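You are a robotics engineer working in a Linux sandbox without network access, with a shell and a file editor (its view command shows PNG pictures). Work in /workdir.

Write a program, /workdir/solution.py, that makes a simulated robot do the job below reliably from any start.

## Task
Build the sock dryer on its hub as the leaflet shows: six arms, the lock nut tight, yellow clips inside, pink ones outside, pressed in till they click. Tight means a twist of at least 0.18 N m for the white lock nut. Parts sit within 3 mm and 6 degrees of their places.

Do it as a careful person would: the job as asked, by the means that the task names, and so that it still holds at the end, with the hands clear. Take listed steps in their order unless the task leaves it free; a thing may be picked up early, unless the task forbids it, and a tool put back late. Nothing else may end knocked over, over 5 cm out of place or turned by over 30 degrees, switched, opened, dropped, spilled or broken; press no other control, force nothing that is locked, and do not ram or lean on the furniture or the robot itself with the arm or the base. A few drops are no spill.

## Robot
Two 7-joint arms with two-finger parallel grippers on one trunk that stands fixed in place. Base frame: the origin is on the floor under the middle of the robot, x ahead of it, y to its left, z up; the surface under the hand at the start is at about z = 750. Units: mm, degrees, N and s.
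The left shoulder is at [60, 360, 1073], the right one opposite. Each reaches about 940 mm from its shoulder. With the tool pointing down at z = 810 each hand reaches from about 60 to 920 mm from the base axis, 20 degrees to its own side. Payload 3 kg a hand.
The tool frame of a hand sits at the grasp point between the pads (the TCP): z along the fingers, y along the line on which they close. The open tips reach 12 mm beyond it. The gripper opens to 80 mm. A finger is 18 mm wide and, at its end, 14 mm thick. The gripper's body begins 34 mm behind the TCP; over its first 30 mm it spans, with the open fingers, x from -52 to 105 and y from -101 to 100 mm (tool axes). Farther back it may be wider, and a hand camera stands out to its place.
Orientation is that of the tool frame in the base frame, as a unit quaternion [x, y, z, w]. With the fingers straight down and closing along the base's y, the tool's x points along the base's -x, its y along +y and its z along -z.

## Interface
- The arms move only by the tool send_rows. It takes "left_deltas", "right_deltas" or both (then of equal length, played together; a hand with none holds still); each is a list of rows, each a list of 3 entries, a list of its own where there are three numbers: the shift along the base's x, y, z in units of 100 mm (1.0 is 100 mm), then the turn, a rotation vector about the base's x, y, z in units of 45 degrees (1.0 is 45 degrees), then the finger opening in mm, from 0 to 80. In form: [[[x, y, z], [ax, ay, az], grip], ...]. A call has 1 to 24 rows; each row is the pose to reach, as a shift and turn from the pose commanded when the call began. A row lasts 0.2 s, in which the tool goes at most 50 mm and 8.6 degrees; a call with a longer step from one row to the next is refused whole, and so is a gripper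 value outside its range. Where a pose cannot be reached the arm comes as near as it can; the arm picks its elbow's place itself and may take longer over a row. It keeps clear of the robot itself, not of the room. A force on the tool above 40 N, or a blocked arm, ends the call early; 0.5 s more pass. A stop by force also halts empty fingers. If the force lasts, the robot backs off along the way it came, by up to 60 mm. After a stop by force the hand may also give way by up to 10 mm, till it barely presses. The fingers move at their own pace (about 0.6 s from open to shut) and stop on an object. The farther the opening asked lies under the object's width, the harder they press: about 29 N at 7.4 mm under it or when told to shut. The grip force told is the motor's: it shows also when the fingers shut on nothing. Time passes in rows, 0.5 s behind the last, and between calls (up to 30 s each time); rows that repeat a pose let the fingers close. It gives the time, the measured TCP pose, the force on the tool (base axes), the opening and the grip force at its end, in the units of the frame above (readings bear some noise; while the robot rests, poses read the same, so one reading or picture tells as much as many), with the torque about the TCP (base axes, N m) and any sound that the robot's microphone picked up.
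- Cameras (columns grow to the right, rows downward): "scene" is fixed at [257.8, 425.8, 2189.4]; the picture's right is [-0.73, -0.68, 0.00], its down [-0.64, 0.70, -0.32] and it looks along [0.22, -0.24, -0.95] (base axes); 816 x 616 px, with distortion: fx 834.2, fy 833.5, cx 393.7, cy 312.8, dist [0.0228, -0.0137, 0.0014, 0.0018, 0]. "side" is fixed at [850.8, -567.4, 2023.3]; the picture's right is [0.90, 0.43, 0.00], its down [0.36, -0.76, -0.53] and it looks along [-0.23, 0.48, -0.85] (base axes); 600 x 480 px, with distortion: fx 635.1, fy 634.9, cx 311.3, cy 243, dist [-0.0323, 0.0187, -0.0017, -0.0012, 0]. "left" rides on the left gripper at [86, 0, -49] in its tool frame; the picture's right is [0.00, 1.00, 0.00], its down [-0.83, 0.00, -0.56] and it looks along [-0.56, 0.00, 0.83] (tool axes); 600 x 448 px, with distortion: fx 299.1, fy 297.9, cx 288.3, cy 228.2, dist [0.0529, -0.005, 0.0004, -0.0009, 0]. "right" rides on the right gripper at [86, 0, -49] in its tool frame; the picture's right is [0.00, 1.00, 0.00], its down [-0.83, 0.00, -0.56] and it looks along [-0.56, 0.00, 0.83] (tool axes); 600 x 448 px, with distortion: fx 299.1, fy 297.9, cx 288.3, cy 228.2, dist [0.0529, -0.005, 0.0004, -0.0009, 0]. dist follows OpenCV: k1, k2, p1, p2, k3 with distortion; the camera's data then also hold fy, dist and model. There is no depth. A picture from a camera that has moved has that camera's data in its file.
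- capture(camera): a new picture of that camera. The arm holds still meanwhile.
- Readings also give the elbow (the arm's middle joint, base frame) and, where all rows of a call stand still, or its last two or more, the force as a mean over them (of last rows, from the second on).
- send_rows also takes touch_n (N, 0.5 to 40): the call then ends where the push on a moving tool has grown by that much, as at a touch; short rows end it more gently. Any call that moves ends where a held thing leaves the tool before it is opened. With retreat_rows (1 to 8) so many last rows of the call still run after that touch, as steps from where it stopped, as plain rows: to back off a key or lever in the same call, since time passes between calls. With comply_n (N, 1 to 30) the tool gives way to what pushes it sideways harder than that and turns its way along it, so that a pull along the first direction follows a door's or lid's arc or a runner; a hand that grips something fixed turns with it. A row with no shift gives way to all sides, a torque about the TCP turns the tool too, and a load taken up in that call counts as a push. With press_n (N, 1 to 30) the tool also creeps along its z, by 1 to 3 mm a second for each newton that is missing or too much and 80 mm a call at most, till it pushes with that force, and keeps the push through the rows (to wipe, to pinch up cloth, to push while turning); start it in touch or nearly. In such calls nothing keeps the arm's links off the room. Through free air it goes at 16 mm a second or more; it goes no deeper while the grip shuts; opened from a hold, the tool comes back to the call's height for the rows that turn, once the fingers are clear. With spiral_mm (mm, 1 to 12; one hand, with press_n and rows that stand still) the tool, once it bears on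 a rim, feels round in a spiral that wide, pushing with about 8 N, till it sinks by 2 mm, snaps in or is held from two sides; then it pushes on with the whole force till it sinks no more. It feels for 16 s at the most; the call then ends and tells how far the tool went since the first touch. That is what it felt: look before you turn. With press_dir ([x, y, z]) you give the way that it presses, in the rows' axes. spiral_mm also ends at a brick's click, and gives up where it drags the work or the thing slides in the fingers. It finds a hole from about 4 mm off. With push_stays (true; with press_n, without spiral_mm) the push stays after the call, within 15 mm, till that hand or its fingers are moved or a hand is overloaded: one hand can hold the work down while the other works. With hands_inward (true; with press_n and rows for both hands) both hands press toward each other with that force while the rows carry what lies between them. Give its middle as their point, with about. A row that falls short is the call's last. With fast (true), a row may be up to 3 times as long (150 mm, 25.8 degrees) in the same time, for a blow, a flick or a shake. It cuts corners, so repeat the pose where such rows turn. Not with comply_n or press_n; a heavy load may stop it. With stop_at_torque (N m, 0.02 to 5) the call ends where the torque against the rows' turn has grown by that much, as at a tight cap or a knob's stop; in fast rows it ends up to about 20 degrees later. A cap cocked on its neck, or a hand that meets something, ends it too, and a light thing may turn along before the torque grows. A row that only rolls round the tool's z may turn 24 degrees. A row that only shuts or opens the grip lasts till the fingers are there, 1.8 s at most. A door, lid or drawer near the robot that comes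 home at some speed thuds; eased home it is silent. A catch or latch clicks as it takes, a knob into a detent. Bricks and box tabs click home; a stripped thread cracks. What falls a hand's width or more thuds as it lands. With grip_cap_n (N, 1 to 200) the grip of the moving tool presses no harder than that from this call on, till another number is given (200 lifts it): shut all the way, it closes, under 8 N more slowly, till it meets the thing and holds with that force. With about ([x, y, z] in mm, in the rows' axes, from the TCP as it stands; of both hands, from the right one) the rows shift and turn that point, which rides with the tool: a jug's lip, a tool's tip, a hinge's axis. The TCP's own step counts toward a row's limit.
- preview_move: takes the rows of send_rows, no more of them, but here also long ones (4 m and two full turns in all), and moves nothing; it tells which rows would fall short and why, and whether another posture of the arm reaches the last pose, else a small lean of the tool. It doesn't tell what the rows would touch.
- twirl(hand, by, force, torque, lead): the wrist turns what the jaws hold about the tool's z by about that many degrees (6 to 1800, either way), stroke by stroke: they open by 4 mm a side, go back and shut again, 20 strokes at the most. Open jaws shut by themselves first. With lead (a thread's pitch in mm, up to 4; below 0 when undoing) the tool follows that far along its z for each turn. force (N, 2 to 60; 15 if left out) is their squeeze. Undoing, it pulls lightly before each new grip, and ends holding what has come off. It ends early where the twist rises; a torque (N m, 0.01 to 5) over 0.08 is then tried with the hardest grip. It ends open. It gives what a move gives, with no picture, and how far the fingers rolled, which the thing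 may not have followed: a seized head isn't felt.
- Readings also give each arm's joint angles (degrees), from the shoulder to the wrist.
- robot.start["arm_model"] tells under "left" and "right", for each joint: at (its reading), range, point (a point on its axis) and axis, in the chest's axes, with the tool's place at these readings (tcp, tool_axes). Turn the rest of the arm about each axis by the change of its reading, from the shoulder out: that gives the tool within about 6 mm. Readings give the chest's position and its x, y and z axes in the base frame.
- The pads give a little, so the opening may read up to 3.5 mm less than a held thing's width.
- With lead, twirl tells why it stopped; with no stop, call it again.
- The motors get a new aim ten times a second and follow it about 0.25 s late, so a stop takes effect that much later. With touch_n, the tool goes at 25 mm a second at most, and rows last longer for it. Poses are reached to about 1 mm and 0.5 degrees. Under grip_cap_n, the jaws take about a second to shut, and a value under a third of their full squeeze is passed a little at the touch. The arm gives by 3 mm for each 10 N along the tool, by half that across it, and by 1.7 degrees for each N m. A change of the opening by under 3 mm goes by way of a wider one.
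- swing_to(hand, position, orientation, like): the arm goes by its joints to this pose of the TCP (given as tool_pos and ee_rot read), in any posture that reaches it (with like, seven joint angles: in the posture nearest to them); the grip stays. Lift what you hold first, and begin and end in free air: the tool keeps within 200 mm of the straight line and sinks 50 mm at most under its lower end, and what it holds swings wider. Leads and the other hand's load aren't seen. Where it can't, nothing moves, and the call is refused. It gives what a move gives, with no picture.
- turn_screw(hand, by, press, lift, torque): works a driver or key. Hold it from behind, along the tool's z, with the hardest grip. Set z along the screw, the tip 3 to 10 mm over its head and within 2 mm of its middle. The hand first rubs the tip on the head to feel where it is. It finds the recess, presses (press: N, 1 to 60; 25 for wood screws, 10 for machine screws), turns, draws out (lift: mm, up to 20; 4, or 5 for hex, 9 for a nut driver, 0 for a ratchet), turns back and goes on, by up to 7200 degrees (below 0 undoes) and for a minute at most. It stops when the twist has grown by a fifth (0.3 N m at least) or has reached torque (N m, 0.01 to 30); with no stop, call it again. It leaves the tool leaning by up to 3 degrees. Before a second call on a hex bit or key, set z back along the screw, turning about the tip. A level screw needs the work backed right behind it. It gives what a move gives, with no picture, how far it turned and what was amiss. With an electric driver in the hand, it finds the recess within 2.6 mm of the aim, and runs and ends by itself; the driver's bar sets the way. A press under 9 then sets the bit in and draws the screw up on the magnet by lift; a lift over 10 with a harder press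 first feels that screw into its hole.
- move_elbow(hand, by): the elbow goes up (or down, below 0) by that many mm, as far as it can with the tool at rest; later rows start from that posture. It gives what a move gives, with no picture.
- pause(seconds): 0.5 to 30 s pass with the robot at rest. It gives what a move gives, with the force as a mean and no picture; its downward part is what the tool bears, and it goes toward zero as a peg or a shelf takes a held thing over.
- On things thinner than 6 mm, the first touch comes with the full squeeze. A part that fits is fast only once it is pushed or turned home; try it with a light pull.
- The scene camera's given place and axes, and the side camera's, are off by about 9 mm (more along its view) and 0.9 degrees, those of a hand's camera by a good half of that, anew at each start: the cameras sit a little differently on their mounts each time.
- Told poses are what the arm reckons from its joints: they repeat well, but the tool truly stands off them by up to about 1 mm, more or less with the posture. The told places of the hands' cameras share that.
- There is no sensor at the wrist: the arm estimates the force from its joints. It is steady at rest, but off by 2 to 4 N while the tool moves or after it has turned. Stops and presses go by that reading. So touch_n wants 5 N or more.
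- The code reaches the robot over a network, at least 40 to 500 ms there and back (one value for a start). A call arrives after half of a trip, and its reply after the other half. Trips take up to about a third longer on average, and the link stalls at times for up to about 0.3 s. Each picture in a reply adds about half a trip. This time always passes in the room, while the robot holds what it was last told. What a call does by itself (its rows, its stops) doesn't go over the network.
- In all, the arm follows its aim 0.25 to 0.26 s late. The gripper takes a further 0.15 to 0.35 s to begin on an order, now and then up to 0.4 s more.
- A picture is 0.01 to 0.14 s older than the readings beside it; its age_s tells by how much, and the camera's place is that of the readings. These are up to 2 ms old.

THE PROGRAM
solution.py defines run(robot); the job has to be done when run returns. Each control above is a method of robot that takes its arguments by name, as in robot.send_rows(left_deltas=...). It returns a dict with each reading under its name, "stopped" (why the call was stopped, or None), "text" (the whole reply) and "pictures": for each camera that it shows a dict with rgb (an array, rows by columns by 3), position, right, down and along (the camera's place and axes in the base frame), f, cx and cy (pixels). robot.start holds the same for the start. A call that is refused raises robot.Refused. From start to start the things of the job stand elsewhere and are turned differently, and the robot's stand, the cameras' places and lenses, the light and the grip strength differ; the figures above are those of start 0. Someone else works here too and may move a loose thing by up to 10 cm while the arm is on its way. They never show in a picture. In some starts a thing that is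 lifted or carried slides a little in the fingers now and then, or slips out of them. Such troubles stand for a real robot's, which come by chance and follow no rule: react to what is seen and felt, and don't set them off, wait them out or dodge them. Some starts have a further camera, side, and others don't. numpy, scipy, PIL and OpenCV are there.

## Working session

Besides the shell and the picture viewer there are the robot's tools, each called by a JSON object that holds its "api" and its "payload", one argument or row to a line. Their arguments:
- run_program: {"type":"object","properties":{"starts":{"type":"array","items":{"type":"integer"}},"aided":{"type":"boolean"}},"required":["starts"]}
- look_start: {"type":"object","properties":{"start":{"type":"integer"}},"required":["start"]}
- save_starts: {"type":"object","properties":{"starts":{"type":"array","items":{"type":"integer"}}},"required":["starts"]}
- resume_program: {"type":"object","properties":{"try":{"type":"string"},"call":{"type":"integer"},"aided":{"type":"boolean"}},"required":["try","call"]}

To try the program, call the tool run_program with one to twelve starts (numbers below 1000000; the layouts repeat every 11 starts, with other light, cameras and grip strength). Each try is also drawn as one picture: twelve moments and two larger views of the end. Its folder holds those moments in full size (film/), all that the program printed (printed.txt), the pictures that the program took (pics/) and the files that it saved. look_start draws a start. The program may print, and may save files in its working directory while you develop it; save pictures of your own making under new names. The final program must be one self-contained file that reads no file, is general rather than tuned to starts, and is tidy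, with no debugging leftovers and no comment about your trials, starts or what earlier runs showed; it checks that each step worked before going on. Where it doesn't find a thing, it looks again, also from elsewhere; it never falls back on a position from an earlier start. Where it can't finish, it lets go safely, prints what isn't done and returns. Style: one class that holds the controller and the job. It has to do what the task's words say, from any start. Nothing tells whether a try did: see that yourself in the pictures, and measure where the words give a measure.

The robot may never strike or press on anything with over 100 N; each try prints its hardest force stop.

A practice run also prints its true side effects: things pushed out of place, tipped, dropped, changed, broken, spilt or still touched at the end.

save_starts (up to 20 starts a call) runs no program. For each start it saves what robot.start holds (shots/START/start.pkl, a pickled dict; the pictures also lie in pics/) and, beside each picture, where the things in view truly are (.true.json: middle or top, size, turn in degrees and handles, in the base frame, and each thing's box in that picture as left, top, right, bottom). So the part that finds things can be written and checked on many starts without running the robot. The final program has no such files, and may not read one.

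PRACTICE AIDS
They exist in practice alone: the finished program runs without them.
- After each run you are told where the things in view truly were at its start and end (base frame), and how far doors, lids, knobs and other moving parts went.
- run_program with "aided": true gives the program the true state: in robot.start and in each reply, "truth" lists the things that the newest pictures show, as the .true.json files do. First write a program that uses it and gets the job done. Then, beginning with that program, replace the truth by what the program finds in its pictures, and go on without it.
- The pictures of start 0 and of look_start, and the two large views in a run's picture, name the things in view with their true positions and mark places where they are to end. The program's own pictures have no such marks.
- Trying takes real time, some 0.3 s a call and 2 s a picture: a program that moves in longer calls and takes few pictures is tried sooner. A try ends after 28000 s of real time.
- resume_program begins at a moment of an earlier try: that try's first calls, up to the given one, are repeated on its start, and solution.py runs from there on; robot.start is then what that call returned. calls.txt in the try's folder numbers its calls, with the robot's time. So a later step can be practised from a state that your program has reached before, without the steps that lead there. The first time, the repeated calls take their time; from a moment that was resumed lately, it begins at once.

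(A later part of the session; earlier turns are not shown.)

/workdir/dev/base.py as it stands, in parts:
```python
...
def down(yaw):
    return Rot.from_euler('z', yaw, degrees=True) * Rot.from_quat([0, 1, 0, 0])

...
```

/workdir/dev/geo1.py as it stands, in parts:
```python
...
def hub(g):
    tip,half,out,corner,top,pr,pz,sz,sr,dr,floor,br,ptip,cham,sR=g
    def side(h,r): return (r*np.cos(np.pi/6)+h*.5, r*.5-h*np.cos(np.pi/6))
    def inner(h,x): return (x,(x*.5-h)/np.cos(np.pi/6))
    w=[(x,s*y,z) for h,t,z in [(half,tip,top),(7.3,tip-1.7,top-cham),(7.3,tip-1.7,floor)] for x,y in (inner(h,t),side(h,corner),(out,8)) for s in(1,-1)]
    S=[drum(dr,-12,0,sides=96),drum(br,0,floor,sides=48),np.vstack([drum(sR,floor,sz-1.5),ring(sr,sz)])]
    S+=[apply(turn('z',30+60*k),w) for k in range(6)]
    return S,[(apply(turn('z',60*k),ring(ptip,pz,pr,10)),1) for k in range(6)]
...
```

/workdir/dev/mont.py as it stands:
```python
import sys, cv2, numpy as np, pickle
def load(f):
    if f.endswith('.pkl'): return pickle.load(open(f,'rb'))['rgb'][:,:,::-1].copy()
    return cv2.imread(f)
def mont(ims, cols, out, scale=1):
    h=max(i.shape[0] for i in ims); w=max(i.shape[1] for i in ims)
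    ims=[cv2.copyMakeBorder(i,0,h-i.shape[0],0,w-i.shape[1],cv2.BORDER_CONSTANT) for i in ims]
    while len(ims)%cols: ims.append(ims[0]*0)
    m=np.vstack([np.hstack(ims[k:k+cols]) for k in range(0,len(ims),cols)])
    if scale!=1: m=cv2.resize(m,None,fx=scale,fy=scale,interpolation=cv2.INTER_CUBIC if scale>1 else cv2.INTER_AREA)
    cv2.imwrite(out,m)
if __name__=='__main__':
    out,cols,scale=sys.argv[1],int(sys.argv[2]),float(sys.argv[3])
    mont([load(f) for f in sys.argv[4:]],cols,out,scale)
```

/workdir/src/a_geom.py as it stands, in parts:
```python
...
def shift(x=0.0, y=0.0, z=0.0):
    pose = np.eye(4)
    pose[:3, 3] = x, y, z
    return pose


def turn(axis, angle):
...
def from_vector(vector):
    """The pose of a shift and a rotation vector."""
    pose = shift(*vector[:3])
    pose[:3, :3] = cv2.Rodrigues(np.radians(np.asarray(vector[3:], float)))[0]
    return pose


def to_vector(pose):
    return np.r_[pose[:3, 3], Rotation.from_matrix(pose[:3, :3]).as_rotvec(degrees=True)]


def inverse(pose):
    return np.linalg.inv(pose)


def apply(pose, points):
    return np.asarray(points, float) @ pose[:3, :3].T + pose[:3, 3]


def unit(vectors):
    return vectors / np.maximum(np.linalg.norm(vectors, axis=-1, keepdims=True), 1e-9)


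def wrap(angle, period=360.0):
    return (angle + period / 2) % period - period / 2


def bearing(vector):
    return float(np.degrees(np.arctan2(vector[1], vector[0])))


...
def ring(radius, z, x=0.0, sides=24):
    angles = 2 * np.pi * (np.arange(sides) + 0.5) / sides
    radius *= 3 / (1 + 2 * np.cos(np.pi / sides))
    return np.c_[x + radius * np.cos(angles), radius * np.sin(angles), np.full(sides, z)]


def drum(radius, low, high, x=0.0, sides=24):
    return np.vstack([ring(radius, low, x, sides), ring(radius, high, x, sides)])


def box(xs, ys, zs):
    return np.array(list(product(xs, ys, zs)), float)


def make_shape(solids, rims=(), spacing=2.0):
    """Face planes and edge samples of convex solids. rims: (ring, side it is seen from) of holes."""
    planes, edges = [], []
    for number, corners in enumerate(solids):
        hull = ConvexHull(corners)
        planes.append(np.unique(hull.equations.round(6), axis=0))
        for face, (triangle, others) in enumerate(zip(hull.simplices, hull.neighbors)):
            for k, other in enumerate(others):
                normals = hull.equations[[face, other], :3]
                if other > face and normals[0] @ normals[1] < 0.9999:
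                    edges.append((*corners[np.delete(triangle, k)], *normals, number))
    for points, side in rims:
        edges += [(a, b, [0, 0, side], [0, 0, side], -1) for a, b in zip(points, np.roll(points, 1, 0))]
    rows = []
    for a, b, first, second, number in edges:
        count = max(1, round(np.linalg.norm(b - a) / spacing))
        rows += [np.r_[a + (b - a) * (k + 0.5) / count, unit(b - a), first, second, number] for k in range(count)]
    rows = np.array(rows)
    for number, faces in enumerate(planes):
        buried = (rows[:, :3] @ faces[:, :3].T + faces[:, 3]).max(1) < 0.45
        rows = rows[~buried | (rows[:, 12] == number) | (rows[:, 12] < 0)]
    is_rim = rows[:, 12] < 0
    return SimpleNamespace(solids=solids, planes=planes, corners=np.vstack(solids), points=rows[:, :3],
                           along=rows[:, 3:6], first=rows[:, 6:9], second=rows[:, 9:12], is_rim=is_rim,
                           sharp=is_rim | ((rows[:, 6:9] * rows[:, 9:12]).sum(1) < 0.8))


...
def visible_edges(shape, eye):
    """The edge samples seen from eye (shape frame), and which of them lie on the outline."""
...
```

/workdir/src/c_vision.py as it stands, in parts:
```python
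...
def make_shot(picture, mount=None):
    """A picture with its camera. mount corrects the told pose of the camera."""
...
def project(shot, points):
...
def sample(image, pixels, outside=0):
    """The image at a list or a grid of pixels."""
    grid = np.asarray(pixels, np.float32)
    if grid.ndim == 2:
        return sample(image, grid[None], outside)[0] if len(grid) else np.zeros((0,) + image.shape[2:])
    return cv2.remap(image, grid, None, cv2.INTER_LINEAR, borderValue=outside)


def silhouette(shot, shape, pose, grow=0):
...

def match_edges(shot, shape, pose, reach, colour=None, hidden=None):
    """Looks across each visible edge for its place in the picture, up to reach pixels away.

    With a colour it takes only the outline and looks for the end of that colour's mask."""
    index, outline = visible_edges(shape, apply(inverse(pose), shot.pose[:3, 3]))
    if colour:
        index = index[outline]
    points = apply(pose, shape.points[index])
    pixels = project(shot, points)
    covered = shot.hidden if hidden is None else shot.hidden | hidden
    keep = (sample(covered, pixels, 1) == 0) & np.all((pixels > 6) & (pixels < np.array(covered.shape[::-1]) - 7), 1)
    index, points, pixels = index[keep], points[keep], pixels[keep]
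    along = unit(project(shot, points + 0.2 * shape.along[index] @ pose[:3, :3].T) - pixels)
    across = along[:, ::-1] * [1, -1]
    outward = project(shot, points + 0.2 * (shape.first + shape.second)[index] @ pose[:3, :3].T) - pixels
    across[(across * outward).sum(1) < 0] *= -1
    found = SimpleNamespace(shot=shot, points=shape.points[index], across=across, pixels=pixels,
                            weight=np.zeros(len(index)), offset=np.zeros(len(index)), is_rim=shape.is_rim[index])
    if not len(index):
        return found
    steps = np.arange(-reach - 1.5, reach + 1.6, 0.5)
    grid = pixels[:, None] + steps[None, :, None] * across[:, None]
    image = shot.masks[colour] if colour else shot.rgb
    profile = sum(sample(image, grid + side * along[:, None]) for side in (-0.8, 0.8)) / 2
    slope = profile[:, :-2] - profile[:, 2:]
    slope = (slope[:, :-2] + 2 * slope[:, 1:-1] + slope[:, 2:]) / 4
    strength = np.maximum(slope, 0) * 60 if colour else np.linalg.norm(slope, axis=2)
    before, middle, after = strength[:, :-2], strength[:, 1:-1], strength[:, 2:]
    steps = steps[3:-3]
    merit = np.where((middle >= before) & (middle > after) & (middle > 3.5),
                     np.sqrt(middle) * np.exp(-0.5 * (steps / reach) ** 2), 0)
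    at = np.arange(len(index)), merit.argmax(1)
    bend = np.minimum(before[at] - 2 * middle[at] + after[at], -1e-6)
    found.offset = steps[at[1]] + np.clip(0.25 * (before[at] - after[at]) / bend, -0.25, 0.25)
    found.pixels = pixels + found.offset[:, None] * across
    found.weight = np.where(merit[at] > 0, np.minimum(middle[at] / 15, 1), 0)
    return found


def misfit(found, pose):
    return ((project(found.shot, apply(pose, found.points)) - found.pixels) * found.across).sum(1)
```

View /workdir/v/a.png

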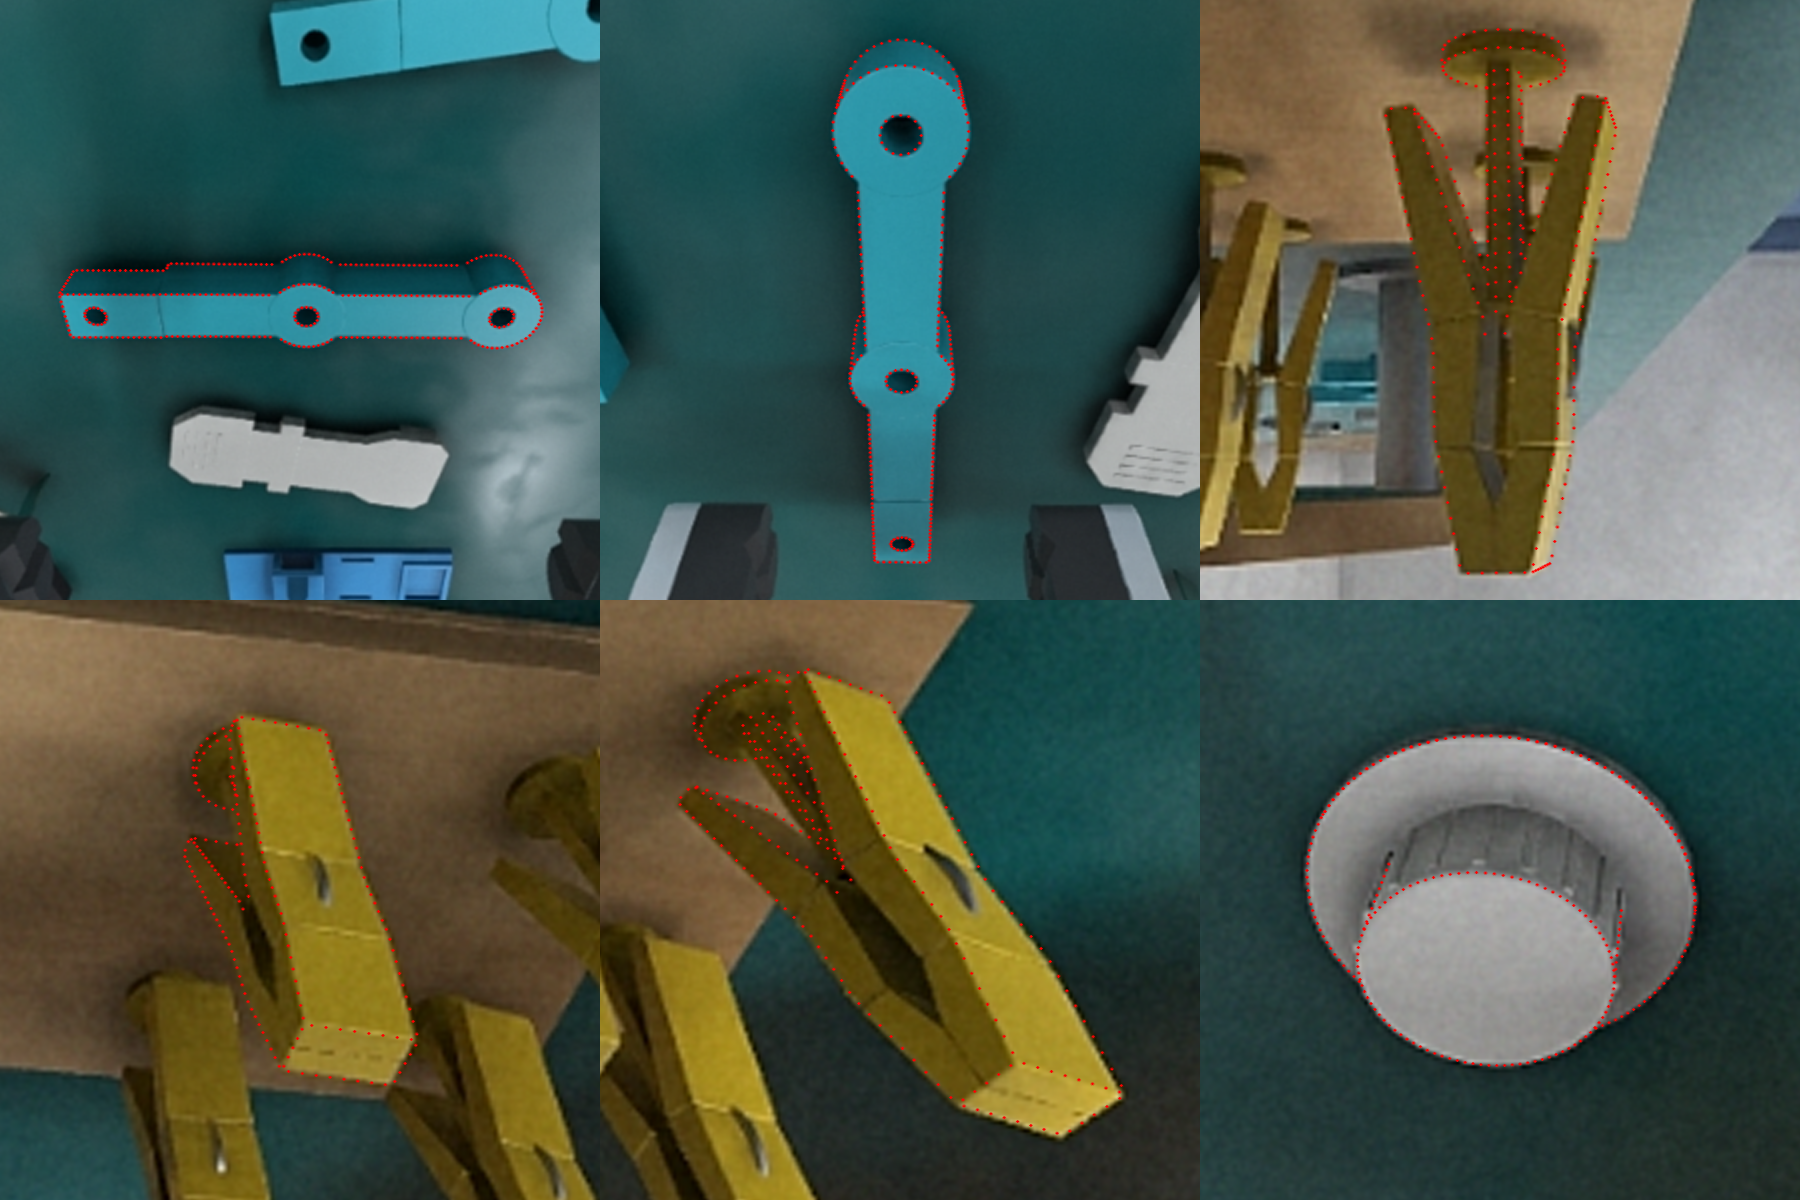

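```bash
cd /workdir; sed -i '/^from scipy.optimize import least_squares/d' src/a_geom.py; sed -i '1a from scipy.optimize import least_squares' dev/geo1.py
cat > src/b_models.py <<'EOF'

# ---------------------------------------------------------------- the kit and the hand

TABLE_Z = 750.0
JIG_HEIGHT, JIG_RADIUS = 78.0, 157.0
STUD_TOP, THREAD_LEAD, NUT_TORQUE = 31.7, 3.0, 0.26
ARM_RADIUS, ARM_TOP, ROOT_TOP = 85.0, 15.5, 15.9
HOLE_AT = {"yellow": 0.0, "pink": 52.0}
PEG_LENGTH, RACK_TOP = 9.0, 16.0
DOWN = turn("y", 180)
PAD = shift(z=3)
HANDS = {"left": 1, "right": -1}


def jig_shape():
    """The round stand with the hub. The origin is on the stand's top; x runs along a slot."""
    outline = [(21.1, 2.0, 14.9), (41.5, 13.8, 14.9), (43.0, 8.0, 14.9)]
    outline += [(x, y, z) for x, y in ((19.4, 2.8), (40.7, 15.1), (43.0, 8.0)) for z in (3.9, 11.2)]
    wedge = [(x, side * y, z) for x, y, z in outline for side in (1, -1)]
    solids = [drum(JIG_RADIUS, -12, 0, sides=96), drum(44, 0, 3.9, sides=48),
              np.vstack([drum(6.75, 3.9, STUD_TOP - 1.5), ring(5.45, STUD_TOP)])]
    solids += [apply(turn("z", 30 + 60 * k), wedge) for k in range(6)]
    return make_shape(solids, [(apply(turn("z", 60 * k), ring(1.45, 13, 29, 8)), 1) for k in range(6)], 3.0)


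def arm_shape():
    """The origin is under the inner hole; x points to the outer end."""
    solids = [box((-64, -39), (-7, 7), (3.9, ROOT_TOP)), box((-39, 52), (-7, 7), (0, ARM_TOP)),
              drum(10.45, 0, ARM_TOP), drum(10.45, 0, ARM_TOP, 52)]
    holes = [(2.8, 3.9, ROOT_TOP, -56), (3.2, 0, ARM_TOP, 0), (3.2, 0, ARM_TOP, 52)]
    return make_shape(solids, [(ring(radius, z, x, 16), side) for radius, low, high, x in holes
                               for z, side in ((low, -1), (high, 1))])


def clip_shape():
    """The origin is under the collar, the peg points down and the tails spread along x."""
    def slab(outline):
        return np.array([(x, y, z) for x, z in outline for y in (-6, 6)], float)

    tail = ((11.4, 7.5), (8.4, 7.5), (1, 28), (1, 29.5), (6.6, 29.5))
    solids = [slab([(side * x, z) for x, z in tail]) for side in (1, -1)]
    solids += [slab([(side * x, z) for x, z in ((6.6, 29.5), (6, 41.5), (3.4, 54)) for side in (1, -1)]),
               drum(6.5, 0, 2, sides=20), drum(1.8, 2, 29.5, sides=12),
               np.vstack([drum(2.9, 3 - PEG_LENGTH, 0, sides=12), ring(1.8, -PEG_LENGTH, sides=12)])]
    return make_shape(solids, spacing=1.5)


def leaflet_face(across, up):
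    """Points on the leaflet's sloping face. The origin is the middle of its foot."""
    return np.array([(0.49 * b, a, 0.87 * b) for a in across for b in up])


def patch(half, z, spacing):
    steps = np.arange(-half, half + 0.1, spacing)
    return box(steps, steps, [z])


def hand_boxes(opening):
    """Lower and upper corners, in the tool frame, of boxes round the fingers (six) and the hand."""
    finger = np.array([[(-9, 0, -6), (9, 14, 12)], [(-10, 8, -16), (10, 21, -6)], [(-11, 12, -34), (11, 26, -16)]])
    finger = finger + [0, opening / 2, 0]
    body = [[(-22, -102, -112), (22, 101, -34)], [(-52, -16, -82), (-22, 16, -49)],
            [(68, -16, -84), (106, 16, -49)], [(22, -6, -98), (75, 6, -68)], [(-46, -46, -260), (46, 46, -108)]]
    return np.concatenate([finger, np.sort(finger * [1, -1, 1], axis=1), body])


JIG = jig_shape()
CLIP = clip_shape()
LEAFLET = make_shape([np.vstack([box((0, 294), (-214, 214), [0]), leaflet_face((-214, 214), [304])])], spacing=8.0)
KINDS = {
    "arm": SimpleNamespace(shape=arm_shape(), colour="teal", count=6, stands=0.0, width=14, middle=(-1, 0, 8)),
    "nut": SimpleNamespace(shape=make_shape([drum(29, 0, 3.2, sides=48), drum(17.9, 3.2, 20.2, sides=36)]),
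                           colour="white", count=1, stands=0.0, width=36, middle=(0, 0, 8)),
    "yellow": SimpleNamespace(shape=CLIP, colour="yellow", count=6, stands=RACK_TOP, width=12, middle=(0, 0, 27)),
    "pink": SimpleNamespace(shape=CLIP, colour="pink", count=6, stands=RACK_TOP, width=12, middle=(0, 0, 27)),
}

EOF
cat >> src/c_vision.py <<'EOF'

def improve(residuals, weight, guess, spread, scale, rounds=2):
    """Robust Gauss-Newton steps; spread is how far each unknown is expected to lie from zero."""
    prior = 1 / np.asarray(spread, float) ** 2
    for _ in range(rounds):
        error = residuals(guess)
        slopes = np.array([residuals(guess + step) - error for step in 0.01 * np.eye(len(guess))]) / 0.01
        weighted = slopes * weight / (1 + (error / scale) ** 2)
        guess = guess - np.linalg.solve(weighted @ slopes.T + np.diag(prior), weighted @ error + prior * guess)
    return guess


def fit(shots, shape, pose, frame, spread, colour=None, coarse=(), fine=(3, 2, 2)):
    """Moves a shape along and about the axes of frame till its edges lie on those of the pictures.

    Returns the pose and the share of its edges that the pictures confirm."""
    rest, change = inverse(frame) @ pose, np.zeros(6)
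    for reach, mask in [(reach, colour) for reach in coarse] + [(reach, None) for reach in fine]:
        found = [match_edges(shot, shape, frame @ from_vector(change) @ rest, reach, mask) for shot in shots]
        weight = np.concatenate([each.weight for each in found])
        if len(weight) < 12:
            return pose, 0.0

        def residuals(vector):
            moved = frame @ from_vector(vector) @ rest
            return np.concatenate([misfit(each, moved) for each in found])

        change = improve(residuals, weight, change, spread, reach / 3)
    agreement = np.exp(-0.5 * (residuals(change) / 0.8) ** 2) * (weight > 0)
    return frame @ from_vector(change) @ rest, float(agreement.mean())


def tints(shot):
    """Logarithms of red and of blue over green, which shade and exposure hardly change."""
    red, green, blue = np.log(shot.rgb + 3).transpose(2, 0, 1)
    return red - green, blue - green


def colour_cast(shot):
    """The camera's colour cast, told by the wood and by the bench's mat."""
    red, blue = tints(shot)
    lit = (shot.rgb[..., 1] > 40) & (shot.rgb.max(2) < 250)
    wood = lit & (red > 0.1) & (red < 0.4) & (blue < -0.22) & (blue > -0.65)
    mat = lit & (red < -0.55) & (np.abs(blue + 0.05) < 0.17)
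    return np.array([np.median(red[wood]) - 0.225 if wood.sum() > 3000 else np.nan,
                     np.median(blue[mat]) + 0.035 if mat.sum() > 15000 else np.nan])


def add_masks(shot, cast):
    red, blue = (tint - offset for tint, offset in zip(tints(shot), cast))
    bright = shot.rgb.max(2)
    masks = {"wood": (red > 0.1) & (red < 0.45) & (blue < -0.2) & (blue > -0.7),
             "mat": (red < -0.25) & (blue < 0.025) & (blue > -0.2),
             "teal": (red < -0.5) & (blue > 0.025) & (blue < 0.22) & (bright > 20),
             "white": (np.abs(red) < 0.12) & (np.abs(blue) < 0.16) & (bright > 55),
             "yellow": (red > 0) & (red < 0.36) & (blue < -0.42 - 1.2 * red) & (blue < -0.6) & (bright > 25),
             "pink": (red > 0.36) & (blue > -0.08) & (bright > 30)}
    shot.masks = {name: mask.astype(np.float32) for name, mask in masks.items()}


def coverage(shot, shape, pose, colour):
    """Of a shape's silhouette: the share in view, the share of that in colour, and the colour round it."""
    pixels = project(shot, apply(pose, shape.points))
    in_view = float(np.mean(sample(shot.hidden, pixels, 1) == 0))
    if in_view == 0:
        return 0.0, 0.0, 1.0
    inside = silhouette(shot, shape, pose)
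    around = cv2.dilate(inside, np.ones((9, 9), np.uint8)) - cv2.dilate(inside, np.ones((3, 3), np.uint8))
    shares = [cv2.mean(shot.masks[colour], area & ~shot.hidden)[0] for area in (inside, around)]
    return in_view, *shares


def ground(shot, pixels, z):
    """Where the sight lines of pixels meet the level z, at most 2.5 m away."""
    matrix = np.array([[shot.focal[0], 0, shot.centre[0]], [0, shot.focal[1], shot.centre[1]], [0, 0, 1]])
    flat = cv2.undistortPoints(np.asarray(pixels, float).reshape(-1, 1, 2), matrix, shot.dist)[:, 0]
    rays = unit(np.c_[flat, np.ones(len(flat))]) @ shot.pose[:3, :3].T
    length = np.minimum((z - shot.pose[2, 3]) / np.minimum(rays[:, 2], -1e-3), 2500)
    return shot.pose[:3, 3] + rays * length[:, None]


def vote(shots, colour, levels, low, high, size, cell=2.0, most=8):
    """Places between the corners low and high where, seen from above, a bar of this size has the colour.

    Returns (score, pose) pairs, the best first."""
    length, width = size
    half = int((length / 2 + 22) / cell) + 1
    xs, ys = (np.arange(a - half * cell, b + half * cell, cell) for a, b in zip(low[:2], high[:2]))
    grid = np.stack(np.meshgrid(xs, ys, [0.0], indexing="ij"), -1)[:, :, 0]
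    evidence = np.zeros(grid.shape[:2] + (2,), np.float32)
    for shot, z in product(shots, levels):
        pixels = project(shot, grid + [0, 0, z])
        known = sample(shot.hidden, pixels, 1) == 0
        evidence += np.dstack([sample(shot.masks[colour], pixels) * known, known]) / len(levels)
    dx, dy = np.mgrid[-half:half + 1, -half:half + 1] * cell
    yaws = np.arange(0, 180, 7.5) if length > width else [0.0]
    scores = []
    for yaw in np.radians(yaws):
        along, across = dx * np.cos(yaw) + dy * np.sin(yaw), dy * np.cos(yaw) - dx * np.sin(yaw)
        distance = np.hypot(np.maximum(np.abs(along) - (length - width) / 2, 0), across) - width / 2
        shares = []
        for area in (distance < 0, (distance > 7) & (distance < 20)):
            mean = cv2.filter2D(evidence, -1, (area / area.sum()).astype(np.float32), borderType=cv2.BORDER_CONSTANT)
            shares.append(mean[..., 0] / np.maximum(mean[..., 1] + 0.05, 0.6))
        scores.append(shares[0] - shares[1])
    best, which = np.max(scores, 0), np.argmax(scores, 0)
    places = []
    while len(places) < most and best.max() > 0.3:
        at = np.unravel_index(best.argmax(), best.shape)
        pose = shift(*grid[at][:2], np.mean(levels)) @ turn("z", yaws[which[at]])
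        places.append((float(best[at]), pose))
        local = apply(inverse(pose), grid)
        best[np.hypot(np.maximum(np.abs(local[..., 0]) - 0.6 * (length - width), 0), local[..., 1]) < width + 8] = 0
    return places


def slot_yaw(shot, centre):
    """The direction of one of the hub's slots, which are darker than the wedges between them."""
    angles = np.radians(np.arange(0, 360, 2.0))
    circle = np.c_[np.cos(angles), np.sin(angles), np.zeros(len(angles))]
    brightness = sum(sample(shot.rgb, project(shot, centre + radius * circle))[:, 2] for radius in (26, 30, 34, 38))
    return np.degrees(np.angle(-(brightness * np.exp(6j * angles)).sum())) / 6


def find_leaflet(shots, jig):
    """The leaflet's pose: white along the border of its face, the mat before and beside its foot."""
    paper = np.vstack([leaflet_face(np.linspace(-200, 200, 11), (8, 25)), leaflet_face((-203, 203), (50, 90, 140))])
    mat = np.vstack([box((-10, -25), np.linspace(-200, 200, 11), [0]), box((-2, 5, 12), (-232, 232), [0])])
    yaw, out, aside, best = 0.0, 290.0, 0.0, 0.0
    foot = shift(*jig[:3, 3]) @ shift(z=-JIG_HEIGHT)
    for yaws, outs, asides in ((np.arange(-48, 49, 4), np.arange(-130, 131, 10), np.arange(-240, 241, 20)),
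                               (np.arange(-4, 4.1, 1), np.arange(-12, 13, 3), np.arange(-40, 41, 5))):
        offsets = box(out + outs, aside + asides, [0])
        for angle in yaw + yaws:
            score = 0
            for colour, points in (("white", paper), ("mat", mat)):
                places = apply(foot @ turn("z", angle), offsets[:, None] + points)
                votes = seen = 0
                for shot in shots:
                    pixels = project(shot, places)
                    known = sample(shot.hidden, pixels, 1) == 0
                    votes, seen = votes + known * (2 * sample(shot.masks[colour], pixels) - 1), seen + known
                score = score + (votes / np.maximum(seen, 1)).mean(1) / 2
            if score.max() > best:
                best, yaw, (out, aside, _) = score.max(), angle, offsets[score.argmax()]
    return foot @ turn("z", yaw) @ shift(out, aside), float(best)

EOF
python3 - <<'EOF'
s=open('/workdir/src/c_vision.py').read()
s=s.replace("def match_edges(shot, shape, pose, reach, colour=None, hidden=None):","def match_edges(shot, shape, pose, reach, colour=None):")
s=s.replace("""    covered = shot.hidden if hidden is None else shot.hidden | hidden
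    keep = (sample(covered, pixels, 1) == 0) & np.all((pixels > 6) & (pixels < np.array(covered.shape[::-1]) - 7), 1)
""","""    keep = np.all((pixels > 6) & (pixels < np.array(shot.hidden.shape[::-1]) - 7), 1)
    keep &= sample(shot.hidden, pixels, 1) == 0
""")
s=s.replace("""pixels=pixels,
                            weight=np.zeros(len(index)), offset=np.zeros(len(index)), is_rim=shape.is_rim[index])""","""pixels=pixels, weight=np.zeros(0))""")
s=s.replace("found.offset","offset")
open('/workdir/src/c_vision.py','w').write(s)
s=open('/workdir/src/a_geom.py').read()
s=s.replace("""    is_rim = rows[:, 12] < 0
""","").replace(" is_rim=is_rim,\n","\n").replace("sharp=is_rim |","sharp=(rows[:, 12] < 0) |")
open('/workdir/src/a_geom.py','w').write(s)
EOF
cat > src/d_kin.py <<'EOF'

# ---------------------------------------------------------------- the robot's arms

def make_chain(start, hand):
    model = start["arm_model"][hand]
    chest, tool = shift(*start["chest position"]), shift(*model["tcp"])
    chest[:3, :3], tool[:3, :3] = np.transpose(start["chest axes"]), np.transpose(model["tool_axes"])
    return SimpleNamespace(at=np.array(model["at"]), limits=np.array(model["range"]), tool=chest @ tool,
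                           points=apply(chest, model["point"]), axes=unit(model["axis"] @ chest[:3, :3].T))


def forward(chain, joints):
    """Tool axes, tool place, joint places and joint axes for each row of joint angles."""
    rotation, offset = np.tile(np.eye(3), (len(joints), 1, 1)), np.zeros((len(joints), 3))
    points, axes = [], []
    for point, axis, angles in zip(chain.points, chain.axes, np.radians(joints - chain.at).T):
        points.append(rotation @ point + offset)
        axes.append(rotation @ axis)
        cross, angles = np.cross(np.eye(3), axis), angles[:, None, None]
        rotation = rotation @ (np.eye(3) + np.sin(angles) * cross + (1 - np.cos(angles)) * (cross @ cross))
        offset = points[-1] - rotation @ point
    return rotation @ chain.tool[:3, :3], rotation @ chain.tool[:3, 3] + offset, np.stack(points, 1), np.stack(axes, 1)


def heading(pose):
    """The turn about the vertical of a tool that points more or less down."""
    return np.degrees(np.arctan2(-pose[..., 1, 0] - pose[..., 0, 1], pose[..., 1, 1] - pose[..., 0, 0]))


def postures(chain, poses, spare=1.0):
    """Joint angles for tool poses, elbow up, and which of them are reached with room to spare."""
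    poses = np.array(poses)
    low = chain.limits[:, 0] + [5, 5, 5, 28, 5, 5, 5] + spare * np.array([5, 5, 5, 16, 5, 8, 18])
    high = chain.limits[:, 1] - 5 - spare * np.array([5, 5, 5, 3, 5, 8, 18])
    sense, middle = np.sign(chain.axes[0, 2]), chain.limits[6].mean()
    wrist = poses[:, :3, 3] - 200 * poses[:, :3, 2] - chain.points[0]
    around = np.degrees(np.arctan2(wrist[:, 1], wrist[:, 0]))
    joints = np.tile([0.0, 25, 0, 105, 0, 50, 0], (len(poses), 1))
    joints[:, 0], joints[:, 6] = sense * around, middle + wrap(sense * (around - heading(poses)) - middle)
    for step in range(24):
        axes, place, points, directions = forward(chain, joints)
        twist = np.cross(axes, poses[:, :3, :3], axis=1).sum(2) / 2
        error = np.c_[(poses[:, :3, 3] - place) / 300, twist]
        slopes = np.concatenate([np.cross(directions, place[:, None] - points) / 300, directions], 2)
        pull = np.diag([0, 0, 0.05 if step < 14 else 0, 0, 0, 0, 0])
        change = np.linalg.solve(slopes @ slopes.transpose(0, 2, 1) + pull + 0.002 * np.eye(7),
                                 slopes @ error[..., None] - (np.radians(joints) @ pull)[..., None])[..., 0]
        change /= np.maximum(np.abs(change).max(1, keepdims=True) / 0.4, 1)
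        joints = np.clip(joints + np.degrees(change), low, high)
    aligned = np.einsum("nij,nij->n", axes, poses[:, :3, :3]) > 2.99
    return joints, aligned & (np.linalg.norm(error, axis=1) < 0.002) & (np.abs(joints[:, 2]) < 25)


def between(a, b, share, yaw=None):
    """A pose part of the way from a to b; with yaw, the tool turns that far about the vertical."""
    spin = yaw or 0.0
    lean = to_vector(inverse(turn("z", spin) @ a) @ b)[3:]
    pose = turn("z", spin * share) @ a @ from_vector(np.r_[0, 0, 0, lean * share])
    pose[:3, 3] = a[:3, 3] + (b[:3, 3] - a[:3, 3]) * share
    return pose


def box_distance(points, boxes):
    """The least distance from points to boxes; below zero if one lies inside."""
    if not len(points):
        return np.inf
    beyond = np.maximum(boxes[:, :1] - points, points - boxes[:, 1:])
    return float((np.linalg.norm(np.maximum(beyond, 0), axis=2) + np.minimum(beyond.max(2), 0)).min())

EOF
cat > dev/lib.py <<'EOF'
import os; os.environ['OPENBLAS_NUM_THREADS']='1'
import pickle,sys,glob,json,time; sys.path.insert(0,'/workdir/dev')
for f in sorted(glob.glob('/workdir/src/*.py')): exec(compile(open(f).read(),f,'exec'))
from mont import mont
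np.set_printoptions(suppress=True,linewidth=200,precision=2)
def overlay(shot,items,k=3,crop=None,raw=None):
    im=cv2.resize((shot.rgb if raw is None else raw).astype(np.uint8)[:,:,::-1].copy(),None,fx=k,fy=k,interpolation=cv2.INTER_CUBIC); al=[]
    for shape,pose in items:
        i,o=visible_edges(shape,apply(inverse(pose),shot.pose[:3,3])); uv=(project(shot,apply(pose,shape.points[i]))+.5)*k-.5; al.append(uv)
        for p in uv: cv2.circle(im,(int(p[0]*8),int(p[1]*8)),6,(0,0,255),-1,cv2.LINE_AA,3)
    if crop:
        c=(al[0].min(0)+al[0].max(0))/2; x=int(np.clip(c[0]-crop[0]/2,0,im.shape[1]-crop[0])); y=int(np.clip(c[1]-crop[1]/2,0,im.shape[0]-crop[1])); im=im[y:y+crop[1],x:x+crop[0]]
    return im
def truth(i):
    seen={}
    for f in glob.glob(f'/workdir/shots/{i}/pics/*.true.json'):
        for t in json.load(open(f))['things']: seen[(t['name'],tuple(t['centre']))]=t
    return list(seen.values())
EOF
cat > dev/t2.py <<'EOF'
exec(open('dev/lib.py').read())
out={}
for i in range(31):
    d=pickle.load(open(f'shots/{i}/start.pkl','rb')); S={}
    t0=time.time()
    for c,p in d['pictures'].items():
        s=make_shot(p); add_masks(s,np.nan_to_num(colour_cast(s))); S[c]=s
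    V=[]
    for c,s in S.items():
        s2=SimpleNamespace(**vars(s)); s2.hidden=((s.masks['wood']+s.masks['mat'])==0).astype(np.uint8); V.append(s2)
    v=vote(V,'wood',[828],(250,-450),(950,450),(305,305),5,2)
    J=v[0][1]; hs=[]
    for c in('left','right'):
        s=S[c]; w=vote([s],'white',[838],J[:2,3]-40,J[:2,3]+40,(84,84),1.5,1)
        if w and w[0][0]>.7:
            P=shift(z=-10)@w[0][1]; P=P@turn('z',slot_yaw(s,P[:3,3]+[0,0,14])); P,q=fit([s],JIG,P,P,(5,5,5,.7,.7,5),fine=(5,3,2,2)); 
            if q>.4: hs.append(np.r_[P[:3,3],bearing(P[:,0]),q])
    L,sc=find_leaflet([S['left'],S['right'],S['scene']],J)
    print(i,[round(a,2) for a,_ in v],J[:2,3],*hs,'leaf',L[:2,3],round(bearing(L[:,0])),round(sc,2),round(time.time()-t0,1))
    out.setdefault(i%11,[]).append((hs,L))
pickle.dump(out,open('dev/layouts0.pk','wb'))
EOF
python3 dev/t2.py
```

```text
0 [0.73] [675. 100.] [671.4   98.79 830.44 -29.83   0.8 ] [667.59  99.18 829.02  29.92   0.87] leaf [934.79 114.54] 1 0.89 1.0
1 [0.69, 0.41] [525.  45.] [515.25  49.75 829.45  29.83   0.85] [523.99  52.22 822.75 -18.96   0.5 ] leaf [754.   127.06] -2 0.81 1.2
2 [0.76, 0.52] [670. -50.] [671.38 -50.28 830.09  29.7    0.86] leaf [ 935.44 -130.38] 1 0.68 0.9
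3 [0.77, 0.66] [ 265. -230.] leaf [479.69  18.78] 1 0.04 0.8
4 [0.65] [675.  40.] [668.15  58.3  829.15 -29.99   0.8 ] [677.03  46.04 824.21 -29.84   0.91] leaf [1128.02  261.36] -5 0.29 0.8
5 [0.71] [ 625. -105.] [ 618.5  -102.79  826.     30.12    0.84] [ 618.76 -101.37  825.7    30.04    0.87] leaf [ 876.83 -122.48] 4 0.52 1.0
6 [0.76] [575. -60.] [577.67 -53.22 828.3  -29.71   0.81] [574.91 -62.27 815.88  30.07   0.83] leaf [828.31 -75.58] 1 0.89 0.8
7 [0.91, 0.66] [ 330. -570.] leaf [ 676.86 -258.09] 11 0.25 0.8
8 [0.74] [ 710. -100.] [719.63 -97.29 833.18 -29.64   0.83] [731.03 -94.09 823.29  29.49   0.82] leaf [936.82   1.45] 16 0.48 0.8
9 [0.61, 0.39] [620. -45.] [619.45 -45.93 817.24  29.69   0.68] leaf [ 823.05 -125.74] -3 0.6 0.9
10 [0.81] [670. -55.] [676.42 -52.26 819.29  29.86   0.87] [669.74 -47.52 828.44 -29.25   0.86] leaf [ 912.18 -130.1 ] 6 0.63 0.8
11 [0.79] [675. 100.] [674.08  99.8  823.69 -30.07   0.83] [670.7   95.68 831.25  29.39   0.85] leaf [941. 115.] 0 0.93 0.8
12 [0.81, 0.63] [ 365. -585.] leaf [ 655. -585.] 0 0.0 0.7
13 [0.8, 0.72] [ 280. -225.] leaf [ 345.5  -466.19] -35 0.08 0.6
14 [0.73, 0.42] [675. -90.] [667.76 -91.24 818.45  30.42   0.48] [666.74 -98.42 835.6   30.53   0.84] leaf [ 938.54 -100.81] 2 0.49 0.7
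15 [0.81, 0.6] [ 280. -140.] leaf [ 505.79 -126.06] 1 0.05 0.6
16 [0.73, 0.68] [ 200. -290.] leaf [ 490. -290.] 0 0.0 0.6
17 [0.79] [580. -60.] [560.57 -60.76 833.89  29.65   0.84] [558.25 -48.78 835.98 -29.69   0.56] leaf [823. -75.] 0 0.71 0.6
18 [0.75, 0.39] [430.  45.] [422.61  49.88 823.91  29.8    0.85] leaf [662.7   64.06] 1 0.88 0.6
19 [0.66, 0.33] [ 720. -100.] [726.24 -99.73 826.04  29.54   0.86] [ 715.59 -103.09  833.82   30.11    0.82] leaf [944.9    2.45] 14 0.36 0.6
20 [0.71] [625. -55.] [617.84 -56.13 838.43  29.27   0.86] [618.6  -53.42 821.79  30.1    0.75] leaf [ 847.31 -115.66] -4 0.38 0.6
21 [0.82] [675. -60.] [671.62 -49.   824.93  29.59   0.81] [674.17 -51.   821.45  30.07   0.84] leaf [ 916.13 -125.15] 6 0.75 0.6
22 [0.78, 0.68] [ 320. -615.] leaf [ 610. -615.] 0 0.0 0.5
23 [0.67, 0.61] [ 445. -560.] leaf [ 922.88 -428.41] -19 0.19 0.5
24 [0.83] [665. -60.] [665.38 -52.92 825.51 -30.11   0.81] [671.23 -50.95 824.4   29.98   0.82] leaf [ 935. -145.] 0 0.57 0.7
25 [0.53] [695. -70.] [672.45 -92.05 824.14  29.81   0.79] [ 666.77 -109.52  822.77   29.63    0.78] leaf [ 927.11 -112.21] -3 0.43 0.7
26 [0.85, 0.61] [270.  85.] leaf [474.84 153.11] 5 0.08 0.5
27 [0.67] [ 615. -105.] [ 605.29 -106.28  833.07   29.55    0.87] [ 617.54 -105.89  828.21   30.16    0.82] leaf [ 863.07 -131.36] 2 0.76 0.6
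28 [0.81] [570. -55.] [565.82 -48.08 826.71  29.97   0.82] [576.12 -50.71 824.48 -29.95   0.85] leaf [825.96 -59.47] -1 0.61 0.6
29 [0.91] [420.  40.] leaf [666.85  48.62] 2 0.96 0.4
30 [0.8] [ 720. -105.] [ 718.98 -104.63  828.11  -29.98    0.79] [ 718.31 -102.82  827.84   29.74    0.86] leaf [933.41  -1.23] 15 0.53 0.5
```

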